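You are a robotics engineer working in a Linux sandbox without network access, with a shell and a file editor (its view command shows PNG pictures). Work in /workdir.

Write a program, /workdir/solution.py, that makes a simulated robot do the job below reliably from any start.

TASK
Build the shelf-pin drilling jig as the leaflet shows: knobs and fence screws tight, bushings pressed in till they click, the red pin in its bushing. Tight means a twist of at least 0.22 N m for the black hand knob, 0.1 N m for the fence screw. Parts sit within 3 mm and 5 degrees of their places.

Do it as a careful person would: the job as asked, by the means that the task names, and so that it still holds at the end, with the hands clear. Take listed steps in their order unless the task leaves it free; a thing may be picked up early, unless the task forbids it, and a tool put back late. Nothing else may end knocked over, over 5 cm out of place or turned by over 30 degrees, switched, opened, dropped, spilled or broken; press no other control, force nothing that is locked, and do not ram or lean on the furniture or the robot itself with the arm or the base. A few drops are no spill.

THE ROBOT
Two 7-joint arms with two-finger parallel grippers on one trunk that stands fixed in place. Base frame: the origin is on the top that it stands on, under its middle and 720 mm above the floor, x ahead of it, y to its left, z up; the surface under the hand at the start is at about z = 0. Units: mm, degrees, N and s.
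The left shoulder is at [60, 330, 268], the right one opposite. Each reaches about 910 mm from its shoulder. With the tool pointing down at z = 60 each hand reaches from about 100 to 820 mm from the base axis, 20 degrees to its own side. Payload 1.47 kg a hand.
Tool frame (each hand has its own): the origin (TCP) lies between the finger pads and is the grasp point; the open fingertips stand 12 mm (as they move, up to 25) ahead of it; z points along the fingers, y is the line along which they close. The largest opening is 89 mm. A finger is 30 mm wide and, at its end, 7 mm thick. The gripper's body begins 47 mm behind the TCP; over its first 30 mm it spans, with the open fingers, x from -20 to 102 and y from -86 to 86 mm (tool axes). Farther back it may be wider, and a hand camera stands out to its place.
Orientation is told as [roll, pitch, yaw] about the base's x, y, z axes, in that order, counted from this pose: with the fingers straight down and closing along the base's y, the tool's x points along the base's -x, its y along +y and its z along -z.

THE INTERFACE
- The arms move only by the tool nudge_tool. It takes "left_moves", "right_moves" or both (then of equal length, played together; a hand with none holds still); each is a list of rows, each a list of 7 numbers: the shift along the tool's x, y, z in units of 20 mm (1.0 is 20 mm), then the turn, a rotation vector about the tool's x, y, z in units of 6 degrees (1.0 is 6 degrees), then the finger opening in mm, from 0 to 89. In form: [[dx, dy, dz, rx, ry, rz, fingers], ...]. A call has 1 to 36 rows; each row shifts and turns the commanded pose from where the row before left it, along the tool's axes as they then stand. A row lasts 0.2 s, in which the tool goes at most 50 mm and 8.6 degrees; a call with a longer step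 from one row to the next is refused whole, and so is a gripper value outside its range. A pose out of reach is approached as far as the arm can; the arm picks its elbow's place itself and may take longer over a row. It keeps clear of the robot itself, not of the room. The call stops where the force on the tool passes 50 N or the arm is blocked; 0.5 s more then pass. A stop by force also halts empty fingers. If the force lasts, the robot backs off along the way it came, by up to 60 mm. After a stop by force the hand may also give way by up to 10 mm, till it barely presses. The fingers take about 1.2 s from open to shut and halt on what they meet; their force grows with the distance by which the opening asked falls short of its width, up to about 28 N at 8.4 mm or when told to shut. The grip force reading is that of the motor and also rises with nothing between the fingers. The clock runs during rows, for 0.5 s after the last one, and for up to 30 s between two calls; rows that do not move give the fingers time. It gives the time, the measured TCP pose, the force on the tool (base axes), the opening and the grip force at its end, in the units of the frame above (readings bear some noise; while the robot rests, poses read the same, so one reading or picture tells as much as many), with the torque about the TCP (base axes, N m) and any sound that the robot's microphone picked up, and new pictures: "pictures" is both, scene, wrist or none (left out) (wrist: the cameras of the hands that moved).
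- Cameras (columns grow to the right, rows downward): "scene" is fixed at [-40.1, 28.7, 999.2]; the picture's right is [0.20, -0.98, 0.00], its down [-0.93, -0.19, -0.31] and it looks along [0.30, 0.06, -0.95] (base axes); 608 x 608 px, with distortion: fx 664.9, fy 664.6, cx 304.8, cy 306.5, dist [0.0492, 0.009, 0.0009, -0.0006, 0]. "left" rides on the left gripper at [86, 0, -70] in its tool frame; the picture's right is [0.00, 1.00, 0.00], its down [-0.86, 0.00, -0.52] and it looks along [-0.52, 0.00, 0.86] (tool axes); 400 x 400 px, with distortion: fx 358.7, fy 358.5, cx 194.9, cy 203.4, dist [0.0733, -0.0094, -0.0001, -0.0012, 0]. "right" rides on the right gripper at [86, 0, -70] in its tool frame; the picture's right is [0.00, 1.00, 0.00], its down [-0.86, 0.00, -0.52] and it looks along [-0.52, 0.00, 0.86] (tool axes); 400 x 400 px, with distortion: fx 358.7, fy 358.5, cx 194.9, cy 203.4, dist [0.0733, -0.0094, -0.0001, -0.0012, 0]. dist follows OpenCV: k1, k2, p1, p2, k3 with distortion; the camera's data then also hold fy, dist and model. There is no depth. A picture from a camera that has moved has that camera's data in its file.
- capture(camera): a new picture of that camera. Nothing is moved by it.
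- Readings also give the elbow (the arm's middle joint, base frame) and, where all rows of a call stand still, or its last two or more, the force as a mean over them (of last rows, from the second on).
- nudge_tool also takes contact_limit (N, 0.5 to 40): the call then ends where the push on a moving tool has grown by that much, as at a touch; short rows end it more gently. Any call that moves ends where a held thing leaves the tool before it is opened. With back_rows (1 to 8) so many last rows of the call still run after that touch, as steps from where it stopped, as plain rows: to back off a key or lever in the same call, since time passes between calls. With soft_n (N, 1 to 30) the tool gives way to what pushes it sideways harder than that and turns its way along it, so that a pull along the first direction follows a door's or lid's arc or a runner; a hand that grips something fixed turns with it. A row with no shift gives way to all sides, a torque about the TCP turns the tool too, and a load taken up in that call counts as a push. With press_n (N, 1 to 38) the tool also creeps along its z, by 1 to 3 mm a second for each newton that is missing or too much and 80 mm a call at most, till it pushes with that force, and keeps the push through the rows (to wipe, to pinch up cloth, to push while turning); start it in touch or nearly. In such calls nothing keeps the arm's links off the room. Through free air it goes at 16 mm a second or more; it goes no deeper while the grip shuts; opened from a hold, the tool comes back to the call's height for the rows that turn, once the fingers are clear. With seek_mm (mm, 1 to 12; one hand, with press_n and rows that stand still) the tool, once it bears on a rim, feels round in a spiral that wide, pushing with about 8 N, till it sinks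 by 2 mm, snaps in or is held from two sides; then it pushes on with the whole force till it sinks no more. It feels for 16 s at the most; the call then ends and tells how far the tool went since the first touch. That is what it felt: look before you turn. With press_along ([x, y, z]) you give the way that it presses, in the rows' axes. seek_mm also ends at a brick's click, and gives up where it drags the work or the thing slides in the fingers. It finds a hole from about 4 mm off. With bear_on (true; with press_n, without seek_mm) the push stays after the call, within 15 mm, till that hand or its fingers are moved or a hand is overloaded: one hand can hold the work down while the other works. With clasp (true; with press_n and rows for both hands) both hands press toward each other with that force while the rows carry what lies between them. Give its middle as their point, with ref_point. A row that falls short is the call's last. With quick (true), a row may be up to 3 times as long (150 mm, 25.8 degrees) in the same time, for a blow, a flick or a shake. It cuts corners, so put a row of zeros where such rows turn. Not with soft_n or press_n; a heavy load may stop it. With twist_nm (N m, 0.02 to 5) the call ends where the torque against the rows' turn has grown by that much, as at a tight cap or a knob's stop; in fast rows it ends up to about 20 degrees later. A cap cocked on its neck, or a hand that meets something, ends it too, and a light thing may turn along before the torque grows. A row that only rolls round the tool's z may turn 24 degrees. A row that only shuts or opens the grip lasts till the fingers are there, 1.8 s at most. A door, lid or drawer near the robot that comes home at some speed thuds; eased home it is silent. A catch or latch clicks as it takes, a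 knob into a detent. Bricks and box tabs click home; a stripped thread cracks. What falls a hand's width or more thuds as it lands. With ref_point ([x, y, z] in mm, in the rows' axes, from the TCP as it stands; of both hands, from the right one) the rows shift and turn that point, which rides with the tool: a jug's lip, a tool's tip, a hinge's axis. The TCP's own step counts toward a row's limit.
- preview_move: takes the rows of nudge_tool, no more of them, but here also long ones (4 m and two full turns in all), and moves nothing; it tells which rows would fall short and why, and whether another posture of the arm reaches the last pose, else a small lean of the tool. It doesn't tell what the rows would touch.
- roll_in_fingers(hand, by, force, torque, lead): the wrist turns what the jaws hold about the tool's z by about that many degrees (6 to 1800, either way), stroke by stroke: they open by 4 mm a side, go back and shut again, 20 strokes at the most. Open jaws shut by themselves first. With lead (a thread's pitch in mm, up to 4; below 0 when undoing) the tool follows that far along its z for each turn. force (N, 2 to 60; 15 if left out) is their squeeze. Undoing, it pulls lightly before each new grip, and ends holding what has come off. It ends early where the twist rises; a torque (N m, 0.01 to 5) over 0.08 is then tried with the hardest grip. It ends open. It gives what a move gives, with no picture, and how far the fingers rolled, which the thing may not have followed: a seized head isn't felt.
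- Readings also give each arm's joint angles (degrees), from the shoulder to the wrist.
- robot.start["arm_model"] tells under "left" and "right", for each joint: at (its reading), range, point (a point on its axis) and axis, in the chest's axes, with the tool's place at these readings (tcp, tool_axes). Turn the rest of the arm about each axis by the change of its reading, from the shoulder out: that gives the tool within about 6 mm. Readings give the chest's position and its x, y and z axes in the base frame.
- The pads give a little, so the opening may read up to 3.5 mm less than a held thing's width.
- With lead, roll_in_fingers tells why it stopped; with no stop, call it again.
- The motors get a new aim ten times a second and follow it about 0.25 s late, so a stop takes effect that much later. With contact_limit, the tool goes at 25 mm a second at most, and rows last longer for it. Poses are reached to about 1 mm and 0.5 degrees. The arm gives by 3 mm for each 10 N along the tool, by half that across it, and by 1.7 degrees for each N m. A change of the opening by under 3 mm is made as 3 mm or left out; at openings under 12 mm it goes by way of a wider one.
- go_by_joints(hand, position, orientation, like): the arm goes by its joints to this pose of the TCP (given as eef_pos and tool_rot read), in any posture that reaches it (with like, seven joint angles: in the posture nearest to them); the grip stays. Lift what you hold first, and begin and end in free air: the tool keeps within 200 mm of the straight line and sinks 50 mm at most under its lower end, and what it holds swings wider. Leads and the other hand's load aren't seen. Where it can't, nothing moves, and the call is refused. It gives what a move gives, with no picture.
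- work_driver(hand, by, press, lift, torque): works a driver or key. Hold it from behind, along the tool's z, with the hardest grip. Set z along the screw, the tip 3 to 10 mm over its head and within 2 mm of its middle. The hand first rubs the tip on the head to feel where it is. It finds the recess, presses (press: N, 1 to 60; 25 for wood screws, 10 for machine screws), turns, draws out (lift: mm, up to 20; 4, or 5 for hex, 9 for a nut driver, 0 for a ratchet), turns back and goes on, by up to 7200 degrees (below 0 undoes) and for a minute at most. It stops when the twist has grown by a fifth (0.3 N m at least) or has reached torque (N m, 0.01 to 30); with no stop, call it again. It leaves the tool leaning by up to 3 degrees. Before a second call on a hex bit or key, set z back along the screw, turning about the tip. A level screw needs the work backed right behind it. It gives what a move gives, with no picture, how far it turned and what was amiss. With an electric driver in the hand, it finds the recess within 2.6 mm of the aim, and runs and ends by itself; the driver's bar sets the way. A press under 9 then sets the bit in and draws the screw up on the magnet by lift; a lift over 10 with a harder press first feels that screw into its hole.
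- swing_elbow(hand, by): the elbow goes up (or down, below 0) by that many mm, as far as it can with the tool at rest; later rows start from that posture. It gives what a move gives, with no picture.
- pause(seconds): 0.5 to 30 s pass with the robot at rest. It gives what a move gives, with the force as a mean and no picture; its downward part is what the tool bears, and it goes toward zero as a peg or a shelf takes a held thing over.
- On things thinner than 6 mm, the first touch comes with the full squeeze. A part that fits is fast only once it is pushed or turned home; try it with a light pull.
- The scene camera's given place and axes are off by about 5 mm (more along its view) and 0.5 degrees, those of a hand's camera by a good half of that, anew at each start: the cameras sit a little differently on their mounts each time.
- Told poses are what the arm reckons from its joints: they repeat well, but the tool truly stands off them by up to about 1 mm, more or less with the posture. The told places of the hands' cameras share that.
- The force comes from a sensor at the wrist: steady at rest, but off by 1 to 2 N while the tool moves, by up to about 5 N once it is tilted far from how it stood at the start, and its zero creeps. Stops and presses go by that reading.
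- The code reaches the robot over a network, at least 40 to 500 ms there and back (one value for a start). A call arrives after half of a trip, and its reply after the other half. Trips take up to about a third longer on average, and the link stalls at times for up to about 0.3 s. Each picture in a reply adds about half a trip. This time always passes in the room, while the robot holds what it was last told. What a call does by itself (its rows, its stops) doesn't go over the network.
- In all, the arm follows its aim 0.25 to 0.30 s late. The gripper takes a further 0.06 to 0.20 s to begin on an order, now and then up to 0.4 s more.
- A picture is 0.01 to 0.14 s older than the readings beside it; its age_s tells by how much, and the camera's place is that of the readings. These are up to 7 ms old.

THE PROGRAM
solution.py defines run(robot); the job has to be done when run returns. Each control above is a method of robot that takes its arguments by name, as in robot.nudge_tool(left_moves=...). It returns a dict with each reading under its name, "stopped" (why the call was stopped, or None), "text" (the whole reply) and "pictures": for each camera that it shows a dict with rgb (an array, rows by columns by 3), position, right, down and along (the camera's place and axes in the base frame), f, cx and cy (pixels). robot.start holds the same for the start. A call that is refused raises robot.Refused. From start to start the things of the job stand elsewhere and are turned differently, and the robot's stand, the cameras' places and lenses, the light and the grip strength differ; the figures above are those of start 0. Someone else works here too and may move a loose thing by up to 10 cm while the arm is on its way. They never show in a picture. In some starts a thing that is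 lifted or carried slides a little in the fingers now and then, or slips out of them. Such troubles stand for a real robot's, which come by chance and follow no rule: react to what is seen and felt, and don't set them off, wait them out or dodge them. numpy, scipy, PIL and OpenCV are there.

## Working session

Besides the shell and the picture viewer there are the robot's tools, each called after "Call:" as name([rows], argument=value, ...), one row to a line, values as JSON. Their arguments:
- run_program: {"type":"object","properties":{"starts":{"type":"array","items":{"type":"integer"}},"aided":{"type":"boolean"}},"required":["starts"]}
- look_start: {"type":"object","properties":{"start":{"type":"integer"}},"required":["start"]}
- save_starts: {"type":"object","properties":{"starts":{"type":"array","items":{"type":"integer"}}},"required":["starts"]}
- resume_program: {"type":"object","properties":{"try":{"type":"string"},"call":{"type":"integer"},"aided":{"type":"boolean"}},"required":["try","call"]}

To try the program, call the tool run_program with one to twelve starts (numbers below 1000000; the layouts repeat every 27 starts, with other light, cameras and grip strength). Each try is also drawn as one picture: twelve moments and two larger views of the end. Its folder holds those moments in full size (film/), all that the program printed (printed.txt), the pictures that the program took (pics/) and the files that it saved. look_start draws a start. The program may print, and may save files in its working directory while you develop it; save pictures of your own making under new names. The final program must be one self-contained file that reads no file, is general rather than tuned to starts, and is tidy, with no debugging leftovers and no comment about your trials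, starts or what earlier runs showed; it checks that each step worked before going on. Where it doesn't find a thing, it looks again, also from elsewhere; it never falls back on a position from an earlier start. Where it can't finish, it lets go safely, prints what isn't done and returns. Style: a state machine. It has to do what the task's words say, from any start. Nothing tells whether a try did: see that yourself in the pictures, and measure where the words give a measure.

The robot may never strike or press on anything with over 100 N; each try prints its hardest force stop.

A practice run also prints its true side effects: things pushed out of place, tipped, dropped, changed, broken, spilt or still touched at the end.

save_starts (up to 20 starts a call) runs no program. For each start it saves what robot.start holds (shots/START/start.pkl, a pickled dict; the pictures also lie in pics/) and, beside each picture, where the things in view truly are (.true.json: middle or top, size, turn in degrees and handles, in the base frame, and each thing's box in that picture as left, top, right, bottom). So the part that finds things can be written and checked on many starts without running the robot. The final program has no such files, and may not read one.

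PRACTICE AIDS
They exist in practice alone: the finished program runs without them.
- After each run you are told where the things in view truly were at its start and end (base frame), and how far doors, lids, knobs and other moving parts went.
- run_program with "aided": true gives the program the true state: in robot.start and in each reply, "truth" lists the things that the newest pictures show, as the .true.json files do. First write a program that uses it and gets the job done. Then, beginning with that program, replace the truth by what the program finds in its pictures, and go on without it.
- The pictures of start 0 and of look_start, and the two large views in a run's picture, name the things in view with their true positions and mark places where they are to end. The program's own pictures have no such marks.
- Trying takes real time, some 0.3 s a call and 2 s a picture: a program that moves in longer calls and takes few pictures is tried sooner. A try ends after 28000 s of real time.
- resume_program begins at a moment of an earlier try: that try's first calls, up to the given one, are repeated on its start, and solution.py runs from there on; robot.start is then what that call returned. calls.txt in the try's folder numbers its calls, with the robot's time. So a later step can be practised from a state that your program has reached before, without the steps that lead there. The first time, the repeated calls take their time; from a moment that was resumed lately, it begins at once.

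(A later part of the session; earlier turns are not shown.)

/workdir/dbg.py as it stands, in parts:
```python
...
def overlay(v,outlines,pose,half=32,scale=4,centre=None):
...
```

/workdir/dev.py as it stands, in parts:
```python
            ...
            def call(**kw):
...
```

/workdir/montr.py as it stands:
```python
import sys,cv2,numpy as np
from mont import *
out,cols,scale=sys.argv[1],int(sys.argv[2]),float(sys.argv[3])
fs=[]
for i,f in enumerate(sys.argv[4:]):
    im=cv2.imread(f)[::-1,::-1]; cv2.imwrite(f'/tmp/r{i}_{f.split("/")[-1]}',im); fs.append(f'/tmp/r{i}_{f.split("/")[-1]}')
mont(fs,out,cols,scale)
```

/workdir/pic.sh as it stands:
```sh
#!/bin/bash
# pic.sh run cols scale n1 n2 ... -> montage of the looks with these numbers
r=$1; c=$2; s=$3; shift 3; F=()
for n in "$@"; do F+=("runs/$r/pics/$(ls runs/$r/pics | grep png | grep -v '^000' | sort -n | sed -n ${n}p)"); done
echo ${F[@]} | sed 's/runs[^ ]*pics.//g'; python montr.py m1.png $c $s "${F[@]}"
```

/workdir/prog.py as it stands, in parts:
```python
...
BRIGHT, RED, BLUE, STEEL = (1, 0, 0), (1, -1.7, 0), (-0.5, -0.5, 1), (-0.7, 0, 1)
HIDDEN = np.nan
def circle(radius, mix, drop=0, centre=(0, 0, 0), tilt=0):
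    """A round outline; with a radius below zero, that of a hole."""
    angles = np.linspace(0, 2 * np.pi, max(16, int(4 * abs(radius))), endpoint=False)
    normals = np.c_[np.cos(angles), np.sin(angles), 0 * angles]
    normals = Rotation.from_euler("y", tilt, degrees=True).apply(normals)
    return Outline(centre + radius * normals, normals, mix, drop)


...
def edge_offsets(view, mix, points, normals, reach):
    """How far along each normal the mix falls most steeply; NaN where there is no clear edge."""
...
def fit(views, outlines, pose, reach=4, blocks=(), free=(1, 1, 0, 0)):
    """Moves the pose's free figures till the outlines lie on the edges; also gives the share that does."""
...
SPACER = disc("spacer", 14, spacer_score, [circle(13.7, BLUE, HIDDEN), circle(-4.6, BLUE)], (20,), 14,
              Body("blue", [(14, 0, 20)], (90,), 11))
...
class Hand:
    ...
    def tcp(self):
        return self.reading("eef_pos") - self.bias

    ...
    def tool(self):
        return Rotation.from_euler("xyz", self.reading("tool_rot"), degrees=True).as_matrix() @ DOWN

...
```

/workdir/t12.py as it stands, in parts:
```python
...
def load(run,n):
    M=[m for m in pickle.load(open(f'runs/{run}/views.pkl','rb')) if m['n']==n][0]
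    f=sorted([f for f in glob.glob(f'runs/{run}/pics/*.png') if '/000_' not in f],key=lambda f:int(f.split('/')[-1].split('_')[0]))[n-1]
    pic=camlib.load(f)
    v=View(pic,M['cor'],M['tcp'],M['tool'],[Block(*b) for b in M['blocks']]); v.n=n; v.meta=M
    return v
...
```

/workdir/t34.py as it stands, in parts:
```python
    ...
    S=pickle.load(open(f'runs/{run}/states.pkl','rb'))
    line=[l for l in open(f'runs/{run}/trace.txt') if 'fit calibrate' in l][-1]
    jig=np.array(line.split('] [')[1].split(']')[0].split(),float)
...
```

Call:
resume_program(try="038_start176", call=185, aided=true)

```text
start 176: the program ran to its end; ended at 806 s after 195 calls; force stops 4, the hardest at 50 N; side effects: none; picture: runs/044_start176/film.png
truly, at the start (base frame, mm): jig base middle [270.0, 60.0, 37.0], turned -90.0 degrees; guide bar middle [378.0, 57.0, 9.0], turned -95.0 degrees; jig fence middle [455.0, 54.0, 10.0], turned -95.0 degrees; jig spacer middle [352.0, 242.0, 10.0], turned -87.0 degrees; fender washer middle [267.0, -185.0, 19.0], turned -94.0 degrees; jig spacer middle [367.0, 397.0, 10.0], turned -93.0 degrees; fender washer middle [254.0, -225.0, 29.0], turned -90.0 degrees; index pin middle [306.0, -245.0, 26.0], turned -90.0 degrees; drill bushing middle [254.0, 365.0, 21.0], turned -90.0 degrees; drill bushing middle [254.0, 315.0, 21.0], turned -90.0 degrees; drill bushing middle [254.0, 265.0, 21.0], turned -90.0 degrees; drill bushing middle [306.0, 365.0, 21.0], turned -90.0 degrees; drill bushing middle [306.0, 315.0, 21.0], turned -90.0 degrees; drill bushing middle [306.0, 265.0, 21.0], turned -90.0 degrees; black hand knob middle [456.0, 188.0, 11.0], turned -88.0 degrees; fence screw middle [306.0, -145.0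, 21.0], turned -90.0 degrees
truly, at the end (base frame, mm): jig base middle [270.0, 61.0, 37.0], turned -90.0 degrees; guide bar middle [248.0, 60.0, 47.0], turned -90.0 degrees; jig fence middle [455.0, 54.0, 10.0], turned -95.0 degrees; jig spacer middle [248.0, 185.0, 28.0], turned -85.0 degrees; fender washer middle [287.0, -154.0, 19.0], turned -74.0 degrees; jig spacer middle [248.0, -64.0, 28.0], turned -93.0 degrees; fender washer middle [248.0, -64.0, 57.0], turned -72.0 degrees; index pin middle [306.0, -245.0, 26.0], turned -90.0 degrees; drill bushing middle [254.0, 365.0, 21.0], turned -90.0 degrees; drill bushing middle [254.0, 315.0, 21.0], turned -90.0 degrees; drill bushing middle [254.0, 265.0, 21.0], turned -90.0 degrees; drill bushing middle [306.0, 365.0, 21.0], turned -90.0 degrees; drill bushing middle [306.0, 315.0, 21.0], turned -90.0 degrees; drill bushing middle [306.0, 265.0, 21.0], turned -90.0 degrees; black hand knob middle [456.0, 188.0, 11.0], turned -88.0 degrees; fence screw middle [306.0, -145.0, 21.0], turned -90.0 degrees
truly, parts that move: orange electric screwdriver direction bar slides from -5 (shut) to 5 (open) mm: 5 at the start, 5 to 5 on the way, 5 at the end
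[ 266. -184.] 15 22.5 F [-2.2 -3.5 15.7] d [1.6 1.  0.1] [2.  0.8 0.9] w 23.1 22.0 22.0 6.9 [(19.0, 0)] False
[ 269. -182.] 25 22.5 F [-2.4  0.7 21.6] d [ 3.2  3.2 -0.1] [2.5 2.2 0.5] w 24.8 22.4 22.4 23.8 [(19.0, 0)] False
[ 274. -177.] 35 22.5 F [-7.7 -4.5 35.2] d [2.6 2.7 0.5] [2.4 2.8 0.2] w 23.4 23.4 23.4 26.2 [(19.0, 0)] False
[ 278. -171.] 15 21 F [-1.7 -3.  16.1] d [1.4 1.2 0.2] [1.1 0.8 0.3] w 23.4 23.4 23.4 15.8 [(19.0, 0)] False
[ 278. -164.] 25 21 F [-5.4 -2.8 24.3] d [3.3 4.  0.2] [3.  3.7 0.2] w 23.4 23.4 23.4 15.4 [(19.0, 0)] False
[ 280. -165.] 35 21 F [-0.4  0.1  0.8] d [1.4 1.8 0.2] [1.2 1.6 3.4] w 23.4 23.4 23.4 16.1 [(22.0, 0)] True
[ 280. -163.] 20 23 F [-2.3 -1.5 14.9] d [2.4 1.9 0.3] [ 2.2  0.8 -0.2] w 23.4 31.5 23.4 2.5 [(19.0, 0)] False
[ 281. -162.] 30 23 F [ 0.3 -0.1  0.4] d [2.7 0.9 0.2] [1.9 0.6 3.9] w 23.4 23.4 23.4 7.1 [(23.0, 0)] True
[ 282. -161.] 30 22 F [-7.1 -4.3 28.8] d [2.  1.4 0.1] [2.2 2.4 2. ] w 23.4 21.7 21.7 0.0 [(19.0, 0)] False
[ 283. -160.] 30 22 F [-4.9 -3.2 28.9] d [3.3 3.8 0.3] [3.4 3.8 0.3] w 23.1 23.1 23.1 26.2 [(19.0, 0)] False
[ 286. -157.] 25 22.5 F [-4.3  0.2 21.3] d [2.2 2.4 0.1] [2.5 2.  0.2] w 23.1 22.8 22.8 1.8 [(19.0, 0)] False
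[ 287. -155.] 25 22.5 F [-0.5 -1.1  1.6] d [0.2 1.2 0.1] [0.3 1.7 4. ] w 23.1 23.1 23.1 3.2 [(24.0, 1)] True
calls 380 t 806.2 cpu 5
```

```bash
cd /workdir && sed -n '/== fit washer 2 call 259/,/== start knob 1/p' runs/038_start166/trace.txt | grep "insert.slide.*STOP\|T fender\|T jig base\|T guide\|insert.slide.*8[0-9]\.[0-9]\]" | sed 's/Tz.*//' | cut -c1-110; grep -n "fit washer 2" runs/038_start166/trace.txt; ./pic.sh 038_start166 2 1.3 83 84
```

```text
      T fender washer [199.0, 136.0, 139.0] -69.0 1
#276 578 l insert.slide [197.3 133.9 95.6] [0.0 -0.2 -90.1] F[0.3 0.2 0.0] 
#279 582 l insert.slide [198.1 134.5 96.1] [-0.2 0.3 -90.1] F[-0.5 0.2 -0.1] 
#284 589 l insert.slide [197.6 134.9 95.8] [0.0 -0.2 -90.1] F[0.1 0.4 -0.1] 
#290 596 l insert.slide [196.4 134.5 95.9] [0.0 -0.2 -90.1] F[0.2 0.4 -0.1] 
#296 604 l insert.slide [196.6 133.6 96.2] [0.0 -0.2 -90.1] F[0.0 0.9 0.1] 
#303 612 l insert.slide [197.8 132.8 96.6] [0.3 0.4 -90.2] F[0.1 0.5 0.3] 
#306 616 l insert.slide [198.7 133.3 96.7] [0.0 -0.2 -90.2] F[0.2 0.5 0.4] 
#310 621 l insert.slide [198.8 135.9 96.8] [-0.2 0.2 -89.7] F[-0.1 0.3 0.1] 
#311 622 l insert.slide [199.1 136.3 100.2] [-0.1 0.2 -89.7] F[0.0 0.4 -0.2] 
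#317 630 l insert.slide [196.3 135.2 95.4] [-0.2 0.2 -90.2] F[0.3 -0.1 -0.2] 
#324 638 l insert.slide [195.6 134.4 96.4] [-0.1 0.2 -90.2] F[0.7 0.4 0.4] 
#330 645 l insert.slide [196.0 132.2 96.8] [0.1 0.0 -89.9] F[0.4 0.5 0.1] 
#331 646 l insert.slide [196.1 132.6 99.9] [0.1 0.0 -89.9] F[0.4 0.4 -0.3] 
#333 649 l insert.slide [198.2 132.1 97.0] [0.1 0.0 -90.4] F[0.3 0.2 0.1] 
#336 654 l insert.slide [199.7 133.8 96.8] [0.1 0.0 -89.9] F[0.3 0.1 0.2] 
#337 655 l insert.slide [199.5 134.0 99.6] [0.1 0.0 -89.9] F[0.3 0.6 -0.2] 
      T fender washer [197.0, 136.0, 138.0] -71.0 1
#348 678 l insert.slide [196.4 134.4 81.2] [-0.1 0.0 -90.0] F[0.3 0.4 0.5] 
      T fender washer [197.0, 135.0, 57.0] -72.0 0
303:== fit washer 2 call 194 t 396.5
312:!! fit washer 2 OutOfReach('the left hand did not get to its place')
430:== fit washer 2 call 225 t 469.1
441:!! fit washer 2 OutOfReach('the right hand did not get to its place')
560:== fit washer 2 call 259 t 534.1
647:!! fit washer 2 Trouble('the washer does not go in')
650:== fit washer 2 call 339 t 661.0
312_left.png 385_left.png
```

View /workdir/m1.png

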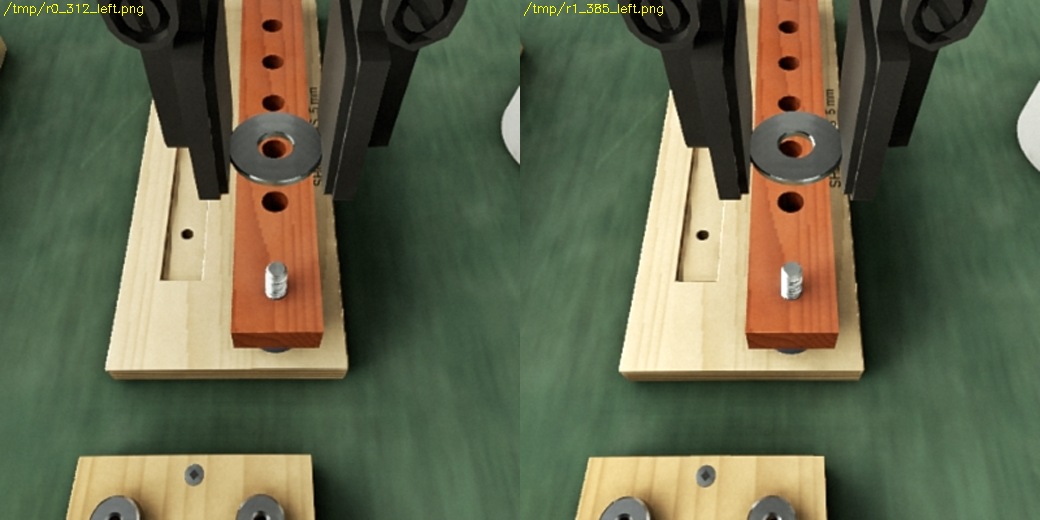

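```bash
cd /workdir && python - <<'E'
import glob,re,collections
S=collections.defaultdict(list)
for f in sorted(glob.glob('runs/03[1-8]*/trace.txt')):
    st=None;n=0;last=''
    for l in open(f):
        if l.startswith('=='):
            if st and n: S[st].append(n)
            st=re.sub(r' \d.*','',l[3:].strip()); n=0; last=''
        elif l.startswith('#'):
            if 'insert.slide' in l and 'settle' in last: n+=1
            last=l
for k,v in S.items(): print(k,len(v),sorted(collections.Counter(v).items()))
E
grep -h '^!!' runs/03[138]*/trace.txt | sed 's/ [0-9] / /' | sort | uniq -c | sort -rn
```

```text
fit spacer 36 [(1, 11), (2, 4), (3, 9), (4, 6), (6, 1), (9, 1), (13, 4)]
fit guide bar 15 [(1, 12), (4, 1), (5, 2)]
fit washer 28 [(1, 25), (2, 1), (13, 2)]
start knob 25 [(1, 23), (5, 2)]
press in bushing 71 [(1, 71)]
fit pin 11 [(1, 11)]
fit fence 11 [(1, 11)]
set screw 17 [(1, 17)]
put the driver back call 8 [(1, 4), (13, 4)]
     12 !! fit washer Trouble('the washer is not where it was')
     10 !! set screw OutOfReach('the right hand did not get to its place')
      7 !! drive screw Trouble('the screw is not tight')
      5 !! put the driver back Trouble('the driver does not go in')
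      5 !! drive screw Trouble('the right hand was stopped on its way')
      4 !! press in bushing Trouble('no bushing is in sight')
      4 !! press in bushing OutOfReach('the right hand did not get to its place')
      3 !! set screw Trouble('the screw is not where it was')
      3 !! press in bushing OutOfReach('the left hand did not get to its place')
      3 !! fit guide bar Trouble('the fingers do not get round the guide bar')
      2 !! fit washer Trouble('the fingers missed the washer')
      2 !! fit washer OutOfReach('the right hand did not get to its place')
      2 !! fit fence Trouble('the left hand was stopped on its way')
      2 !! fit fence Trouble('the fence is lost')
      1 !! tighten knob OutOfReach('the right hand did not get to its place')
      1 !! start knob Trouble('the knob is not where it was')
      1 !! start knob Trouble('the fingers missed the knob')
      1 !! start knob Trouble('no knob is in sight')
      1 !! set screw Trouble('the screw is not on its seat')
      1 !! set screw Trouble('the jig is not where it was')
      1 !! set screw Trouble('the fingers missed the screw')
      1 !! set screw Trouble('no screw is in sight')
      1 !! press in bushing Trouble('the bushing has slipped from the fingers')
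      1 !! fit washer Trouble('there is no room to push the washer')
      1 !! fit washer Trouble('the washer does not go in')
      1 !! fit washer Trouble('the leaning washer does not go in')
      1 !! fit washer Trouble('the fingers missed the leaning washer')
      1 !! fit washer Trouble("the washer does not get to the tray's corner")
      1 !! fit washer OutOfReach('the left hand did not get to its place')
      1 !! fit spacer Trouble('the spacer is not where it was')
      1 !! fit spacer Trouble('the spacer has slipped from the fingers')
      1 !! fit spacer Trouble('the fingers missed the spacer')
      1 !! fit fence OutOfReach('the left hand did not get to its place')
```

```bash
cd /workdir && python - <<'E'
import glob,re,collections,numpy as np
np.set_printoptions(precision=1,suppress=True)
for f in sorted(glob.glob('runs/03[1-8]*/trace.txt')):
    st=None;P=[];last='';fits=[]
    for l in list(open(f))+['== end']:
        if l.startswith('=='):
            if st and P and ('spacer' in st or ('knob' in st and len(P)>1)):
                P=np.array(P); print(f[5:17],st,h,'yaw%.0f'%yaw,len(P),'d',(P[-1]-P[0])[:2],'z',*P[:5,2],'| load',fits[-1:] )
            st=re.sub(r' call.*','',l[3:].strip()); P=[]; last=''; fits=[]
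        elif l.startswith('#'):
            if 'insert.slide' in l and 'settle' in last:
                a=re.findall(r'\[([-\d. ]*)\]',l); P.append(np.array(a[0].split(),float)); h=l.split()[2]; yaw=float(a[1].split()[2])
            last=l
        elif 'fit <genexpr>' in l or 'fit carry' in l or 'fit sight_load' in l:
            if not fits: fits.append(l.split(' d ')[1].strip())
E
```

```text
031_start56/ fit spacer 1 l yaw-90 3 d [0.3 1.6] z 104.1 104.4 98.9 | load []
031_start56/ fit spacer 2 l yaw-90 4 d [-1.2  0.5] z 104.8 104.6 104.6 99.3 | load []
031_start62/ fit spacer 1 l yaw-90 3 d [-0.2  0.8] z 103.4 103.9 99.8 | load []
031_start62/ fit spacer 2 l yaw-90 4 d [-1.4  0.6] z 103.7 104.5 103.5 99.9 | load []
031_start70/ fit spacer 1 l yaw-90 3 d [-0.1  1.7] z 105.3 105.0 98.8 | load []
031_start70/ fit spacer 2 l yaw-90 9 d [-0.8  2.1] z 104.0 104.0 104.1 103.6 104.5 | load []
031_start77/ fit spacer 1 l yaw-90 1 d [0. 0.] z 97.3 | load []
031_start77/ fit spacer 2 l yaw-90 4 d [-0.9  1. ] z 102.7 104.4 103.3 100.3 | load []
031_start77/ start knob 2 l yaw-90 5 d [-1.4  0. ] z 105.6 106.5 107.2 105.2 100.9 | load []
033_start81/ fit spacer 1 l yaw-90 1 d [0. 0.] z 98.2 | load []
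033_start81/ fit spacer 2 l yaw-90 4 d [-0.7  0.7] z 103.5 103.5 103.0 98.8 | load []
033_start83/ fit spacer 1 l yaw-90 3 d [-0.3  1.1] z 103.9 105.0 100.0 | load []
033_start83/ fit spacer 2 l yaw-90 1 d [0. 0.] z 100.0 | load []
033_start83/ start knob 2 l yaw-90 5 d [-0.9 -0.5] z 106.1 107.8 107.8 107.0 103.1 | load []
033_start87/ fit spacer 1 l yaw-90 1 d [0. 0.] z 99.6 | load []
033_start87/ fit spacer 2 l yaw-90 3 d [0.2 1. ] z 104.0 104.3 100.2 | load []
033_start88/ fit spacer 1 l yaw-90 2 d [0.7 0.8] z 103.8 97.8 | load []
033_start88/ fit spacer 2 l yaw-90 3 d [0. 1.] z 103.6 103.9 98.7 | load []
033_start91/ fit spacer 1 l yaw-90 3 d [-0.5  0.1] z 103.9 104.4 100.0 | load []
033_start91/ fit spacer 2 l yaw-91 4 d [-0.8  1.1] z 104.1 104.3 103.9 98.3 | load []
033_start93/ fit spacer 1 l yaw-90 1 d [0. 0.] z 99.2 | load []
033_start93/ fit spacer 2 l yaw-90 1 d [0. 0.] z 98.0 | load []
036_start135 fit spacer 1 l yaw-90 2 d [0.7 0.5] z 103.7 98.8 | load []
036_start135 fit spacer 2 l yaw-90 13 d [ 1.6 -0.3] z 108.3 108.5 108.6 108.5 108.6 | load []
036_start135 fit spacer 2 l yaw-90 13 d [1.7 0.6] z 108.4 108.2 108.3 108.5 108.1 | load []
036_start135 fit spacer 2 l yaw-90 13 d [ 1.4 -0.2] z 108.5 108.3 108.4 108.3 108.3 | load []
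036_start135 fit spacer 2 l yaw-90 13 d [ 2.7 -0.2] z 108.2 108.1 108.3 108.3 108.3 | load []
036_start135 fit spacer 2 l yaw-90 13 d [1.6 0. ] z 108.0 108.2 108.2 108.1 108.3 | load []
036_start146 fit spacer 1 l yaw-90 1 d [0. 0.] z 99.0 | load []
037_start146 fit spacer 1 l yaw-90 2 d [1.1 0.6] z 103.8 99.0 | load ['[0.26 0.00 0.00] 0.79']
037_start146 fit spacer 2 r yaw-90 6 d [-0.3 -0.9] z 110.2 110.6 110.6 110.6 109.3 | load ['[0.02 0.00 0.00] 0.68']
038_start166 fit spacer 1 l yaw-90 1 d [0. 0.] z 99.8 | load ['[-0.03 0.00 0.00] 0.79']
038_start166 fit spacer 2 l yaw-90 1 d [0. 0.] z 98.9 | load ['[0.17 0.00 0.00] 0.87']
038_start172 fit spacer 1 l yaw-90 1 d [0. 0.] z 99.6 | load ['[-0.03 0.00 0.00] 0.73']
038_start172 fit spacer 2 l yaw-90 3 d [-0.3  0.6] z 103.7 103.5 98.2 | load ['[0.27 0.00 0.00] 0.86']
038_start176 fit spacer 1 l yaw-90 2 d [1.1 0.9] z 104.3 100.5 | load ['[0.51 0.00 0.00] 0.85']
038_start176 fit spacer 2 l yaw-90 1 d [0. 0.] z 98.0 | load ['[0.17 0.00 0.00] 0.79']
038_start181 fit spacer 1 l yaw-90 3 d [0.8 1.5] z 104.8 104.8 100.2 | load ['[0.24 0.00 0.00] 0.81']
038_start181 fit spacer 2 l yaw-90 4 d [-1.3  0.5] z 103.9 105.0 104.6 98.7 | load ['[0.06 0.00 0.00] 0.86']
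```

```bash
cd /workdir && cat > t35.py <<'E'
import pickle,re,numpy as np,t12,glob,dbg,cv2
from prog import *
np.set_printoptions(precision=2,suppress=True)
ims=[]
for run in ('038_start166','038_start172','038_start176','038_start181','033_start83','033_start88','037_start146'):
    for l in open(f'runs/{run}/trace.txt'):
        m=re.match(r'   find spacer \[(\d+), (\d+)\] \[([-\d. ]+)\]',l)
        if m:
            V=[t12.load(run,int(m.group(k))) for k in (1,2)]; p=np.array(m.group(3).split(),float)
            if V[1].tcp[2]>120: continue
            out=[]
            for O in ([circle(13.7,BLUE,HIDDEN)],[circle(-4.6,BLUE)]):
                for v in V:
                    q,s=fit([v],O,p,2); out.append('%5.2f(%.1f)'%((q-p)[:2]@v.tool[:2,0],s))
            # radial offsets of the bore: far and near side
            v=V[1]; o=circle(-4.6,BLUE); P=o.points+p[[0,1,3]]; e=edge_offsets(v,np.array(BLUE,float),P,o.normals,2); a=o.points[:,:2]@v.tool[:2,0]
            o2=circle(13.7,BLUE); e2=edge_offsets(v,np.array(BLUE,float),o2.points+p[[0,1,3]],o2.normals,2); a2=o2.points[:,:2]@v.tool[:2,0]
            print(run,*out,'bore near %.2f far %.2f side %.2f | outer far %.2f side %.2f'%(np.nanmedian(e[a>3.5]),np.nanmedian(e[a<-3.5]),np.nanmedian(e[abs(a)<2]),np.nanmedian(e2[a2<-11]),np.nanmedian(e2[(a2<0)&(a2>-5)])))
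            if len(ims)<4: ims.append(dbg.overlay(v,SPACER.outlines,p,45,3))
cv2.imwrite('m1.png',np.hstack(ims)[...,::-1])
E
python t35.py 2>&1 | grep -v Warn
```

```text
038_start166 -0.01(0.8) -0.07(0.9) -0.10(0.8)  0.10(0.9) bore near 0.12 far 0.36 side -0.32 | outer far 0.10 side -0.43
038_start166 -0.04(0.9)  0.23(1.0) -0.16(1.0)  0.06(0.9) bore near 0.12 far 0.05 side -0.08 | outer far -0.09 side -0.06
038_start172 -0.03(0.9) -0.06(0.8)  0.01(0.8)  0.05(0.8) bore near 0.07 far 0.20 side -0.39 | outer far 0.13 side -0.41
038_start172 -0.10(0.9)  0.42(0.9) -0.74(0.9) -0.06(0.9) bore near 0.33 far -0.10 side 0.09 | outer far -0.32 side -0.36
038_start176  0.50(1.0) -0.12(1.0)  0.09(0.9) -0.29(0.9) bore near 0.38 far -0.26 side 0.07 | outer far 0.13 side 0.27
038_start176  0.33(1.0)  0.01(1.0) -0.31(0.9) -0.38(0.7) bore near 0.26 far -1.13 side 0.05 | outer far 0.05 side -0.14
038_start176  0.29(1.0)  0.01(1.0) -0.01(0.8) -0.20(0.9) bore near 0.35 far -0.14 side 0.16 | outer far 0.14 side -0.05
038_start181  0.34(0.8)  0.10(0.9) -0.09(0.9) -0.27(0.9) bore near 0.41 far -0.12 side 0.01 | outer far 0.10 side -0.21
038_start181  0.25(0.9)  0.14(0.8) -0.34(0.9) -0.16(0.9) bore near 0.31 far -0.05 side -0.06 | outer far 0.10 side -0.23
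033_start83  0.15(0.9) -0.15(1.0) -0.04(0.9) -0.07(0.8) bore near 0.19 far 0.06 side 0.35 | outer far 0.15 side -0.08
033_start83  0.29(1.0) -0.11(1.0) -0.28(1.0) -0.37(1.0) bore near 0.63 far -0.34 side -0.01 | outer far 0.10 side -0.00
033_start88  0.14(0.9) -0.08(0.9) -0.53(0.6) -0.37(0.7) bore near 0.25 far -1.14 side -0.20 | outer far 0.13 side -0.44
033_start88  0.39(0.7) -0.05(0.9)  0.03(0.8) -0.17(0.9) bore near 0.29 far -0.68 side -0.09 | outer far 0.17 side -0.44
037_start146  0.13(0.9)  0.09(0.8) -0.25(0.9) -0.21(0.9) bore near 0.31 far -0.08 side -0.03 | outer far -0.00 side -0.34
037_start146  0.09(0.9)  0.09(0.8) -0.23(0.9) -0.10(0.9) bore near 0.19 far -0.04 side -0.30 | outer far -0.04 side -0.33
037_start146  0.24(0.9) -0.16(0.9) -0.03(0.9) -0.18(1.0) bore near 0.37 far -0.14 side 0.08 | outer far 0.25 side -0.35
```

View /workdir/m1.png

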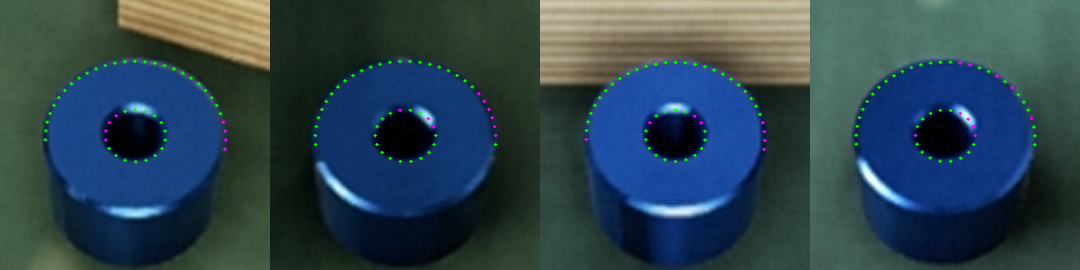

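```bash
cd /workdir && sed -n '/== fit washer 2 call 253/,$p' runs/038_start176/trace.txt | grep "^==\|^!!\|find washer\|T fender\|push.slide.*STOP\|pinch.grip\|fallen\|find screw\|find pin\|parts tray" | cut -c1-190 | sed -n '9,70p'
```

```text
   find pin [83, 84] [305.0 -242.5 0.0 49.0] 0.85*0.90
   find washer [83, 84] [279.9 -229.2 0.0 20.0] 0.90*1.00
   find screw [83, 84] [305.5 -192.7 0.0 38.0] 0.95*0.85 [306.0 -142.7 0.0 38.0] 0.86*0.84 [269.4 -58.9 0.0 38.0] 0.64*0.53 [280.1 -211.3 0.0 38.0] 0.41*0.51
   find washer [77, 78, 79, 80, 81, 82, 83, 84, 85, 86] [279.4 -228.5 0.0 20.0] 0.76*0.97 [512.2 310.7 0.0 2.0] 0.50*0.75 [252.8 268.4 0.0 30.0] 0.47*0.67 [304.4 367.2 0.0 30.0] 0.52*0.59 [2
   fallen washer  [511.2 316.1 6.0] head 238 tilt 25 q 0.64
   fallen washer  [279.4 -228.8 19.0] head 100 tilt 0 q 0.69
   fallen washer  [544.6 311.4 6.0] head 180 tilt 25 q 0.47
== fit washer 2 call 301 t 634.2
   fit parts tray/examine [87, 88] [278.44 -194.96 -0.07 18.00] d [0.00 0.00 0.00] 0.00
   find washer [87, 88] [250.9 265.0 0.0 30.0] 0.42*0.64
   fit parts tray/examine [89, 90] [278.44 -194.96 -0.07 18.00] d [0.00 0.00 0.00] 0.00
   find washer [89, 90]
!! fit washer 2 Trouble('the washer is not where it was')
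   find pin [98, 99] [304.9 -242.6 0.0 49.0] 0.86*0.91
   find washer [98, 99] [279.7 -229.3 0.0 20.0] 0.96*1.00
   find screw [98, 99] [304.8 -143.4 0.0 38.0] 0.81*0.88 [304.8 -193.1 0.0 38.0] 0.77*0.88 [278.6 -211.5 0.0 38.0] 0.50*0.52
   find washer [92, 93, 94, 95, 96, 97, 98, 99, 100, 101] [279.0 -228.7 0.0 20.0] 0.76*0.95 [512.5 310.9 0.0 2.0] 0.45*0.76 [304.5 268.1 0.0 30.0] 0.52*0.60 [250.7 361.8 0.0 20.0] 0.48*0.63 
   fallen washer  [511.3 316.3 6.0] head 241 tilt 25 q 0.63
   fallen washer  [254.7 269.6 33.8] head -19 tilt 50 q 0.58
   fallen washer  [278.8 -229.5 19.0] head 100 tilt 0 q 0.66
== fit washer 2 call 338 t 720.9
   fit parts tray/examine [102, 103] [278.44 -194.96 -0.07 18.00] d [0.00 0.00 0.00] 0.00
   find washer [102, 103] [305.7 260.4 0.0 20.0] 0.46*0.76
   fit parts tray/examine [104, 105] [278.44 -194.96 -0.07 18.00] d [0.00 0.00 0.00] 0.00
   find washer [104, 105] [303.3 265.4 0.0 30.0] 0.51*0.63
   fit parts tray/examine [106, 107] [278.44 -194.96 -0.07 18.00] d [0.00 0.00 0.00] 0.00
   find washer [106, 107]
!! fit washer 2 Trouble('the washer is not where it was')
   find pin [115, 116] [304.9 -242.9 0.0 49.0] 0.75*0.91
   find washer [115, 116] [279.8 -229.3 0.0 20.0] 0.99*1.00
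   find screw [115, 116] [305.1 -192.6 0.0 38.0] 0.76*0.85 [305.5 -142.9 0.0 38.0] 0.73*0.87
   find washer [109, 110, 111, 112, 113, 114, 115, 116, 117, 118] [279.6 -229.0 0.0 20.0] 0.80*0.98 [512.4 309.5 0.0 2.0] 0.47*0.77 [304.5 267.2 0.0 30.0] 0.59*0.59 [248.8 364.1 0.0 20.0] 0.
   fallen washer  [510.7 314.7 6.0] head 245 tilt 25 q 0.68
   fallen washer  [253.3 264.8 30.0] head 264 tilt 25 q 0.61
   fallen washer  [305.1 265.1 30.0] head 263 tilt 25 q 0.57
   fallen washer  [279.2 -229.4 19.0] head 120 tilt 0 q 0.70
== fit washer 2 call 377 t 806.7
   fit parts tray/examine [119, 120] [278.44 -194.96 -0.07 18.00] d [0.00 0.00 0.00] 0.00
   find washer [119, 120] [256.7 311.8 0.0 20.0] 0.48*0.78
   fit parts tray/examine [121, 122] [278.44 -194.96 -0.07 18.00] d [0.00 0.00 0.00] 0.00
   find washer [121, 122] [251.2 311.0 0.0 20.0] 0.45*0.78
!! fit washer 2 Trouble('there is no room to push the washer')
   find pin [130, 131] [305.2 -242.6 0.0 49.0] 0.81*0.89
   find washer [130, 131] [279.9 -229.2 0.0 20.0] 0.91*1.00
   find screw [130, 131] [305.5 -142.9 0.0 38.0] 0.86*0.85 [305.9 -192.2 0.0 38.0] 0.86*0.83
   fallen bushing  [512.2 317.6 8.3] head 352 tilt 80 q 0.65
   fallen bushing  [252.4 266.4 20.5] head 0 tilt 0 q 0.63
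   fallen bushing  [278.4 -222.9 20.5] head 0 tilt 0 q 0.43
   fallen bushing  [304.4 266.3 20.5] head 0 tilt 0 q 0.61
   fallen bushing  [60.5 -265.5 8.3] head 358 tilt 80 q 0.51
   find washer [124, 125, 126, 127, 128, 129, 130, 131, 132, 133] [279.5 -228.9 0.0 20.0] 0.76*0.96 [250.3 311.3 0.0 20.0] 0.52*0.66 [512.1 310.0 0.0 2.0] 0.44*0.75 [303.9 310.7 0.0 20.0] 0.
   fallen washer  [511.2 316.0 6.0] head 239 tilt 25 q 0.64
   fallen washer  [303.3 266.4 30.0] head 237 tilt 25 q 0.54
   fallen washer  [531.1 315.2 6.0] head 219 tilt 25 q 0.50
== fit washer 2 call 414 t 888.0
   find washer [134, 135, 136, 137] [303.1 265.9 0.0 30.0] 0.40*0.66
   fit parts tray/examine [138, 139] [278.44 -194.96 -0.07 18.00] d [0.00 0.00 0.00] 0.00
   find washer [138, 139] [303.2 265.2 0.0 30.0] 0.50*0.66
#435 947 l pinch.grip [304.9 265.4 50.7] [0.3 -0.5 -90.0] F[2.3 -0.9 0.4] Tz-0.01 w 17.8 J[-13 35 28]  
!! fit washer 2 Trouble('the fingers missed the washer')
   find pin [147, 148] [304.7 -243.1 0.0 49.0] 0.76*0.91
   find washer [147, 148] [279.7 -229.5 0.0 20.0] 0.95*1.00
```

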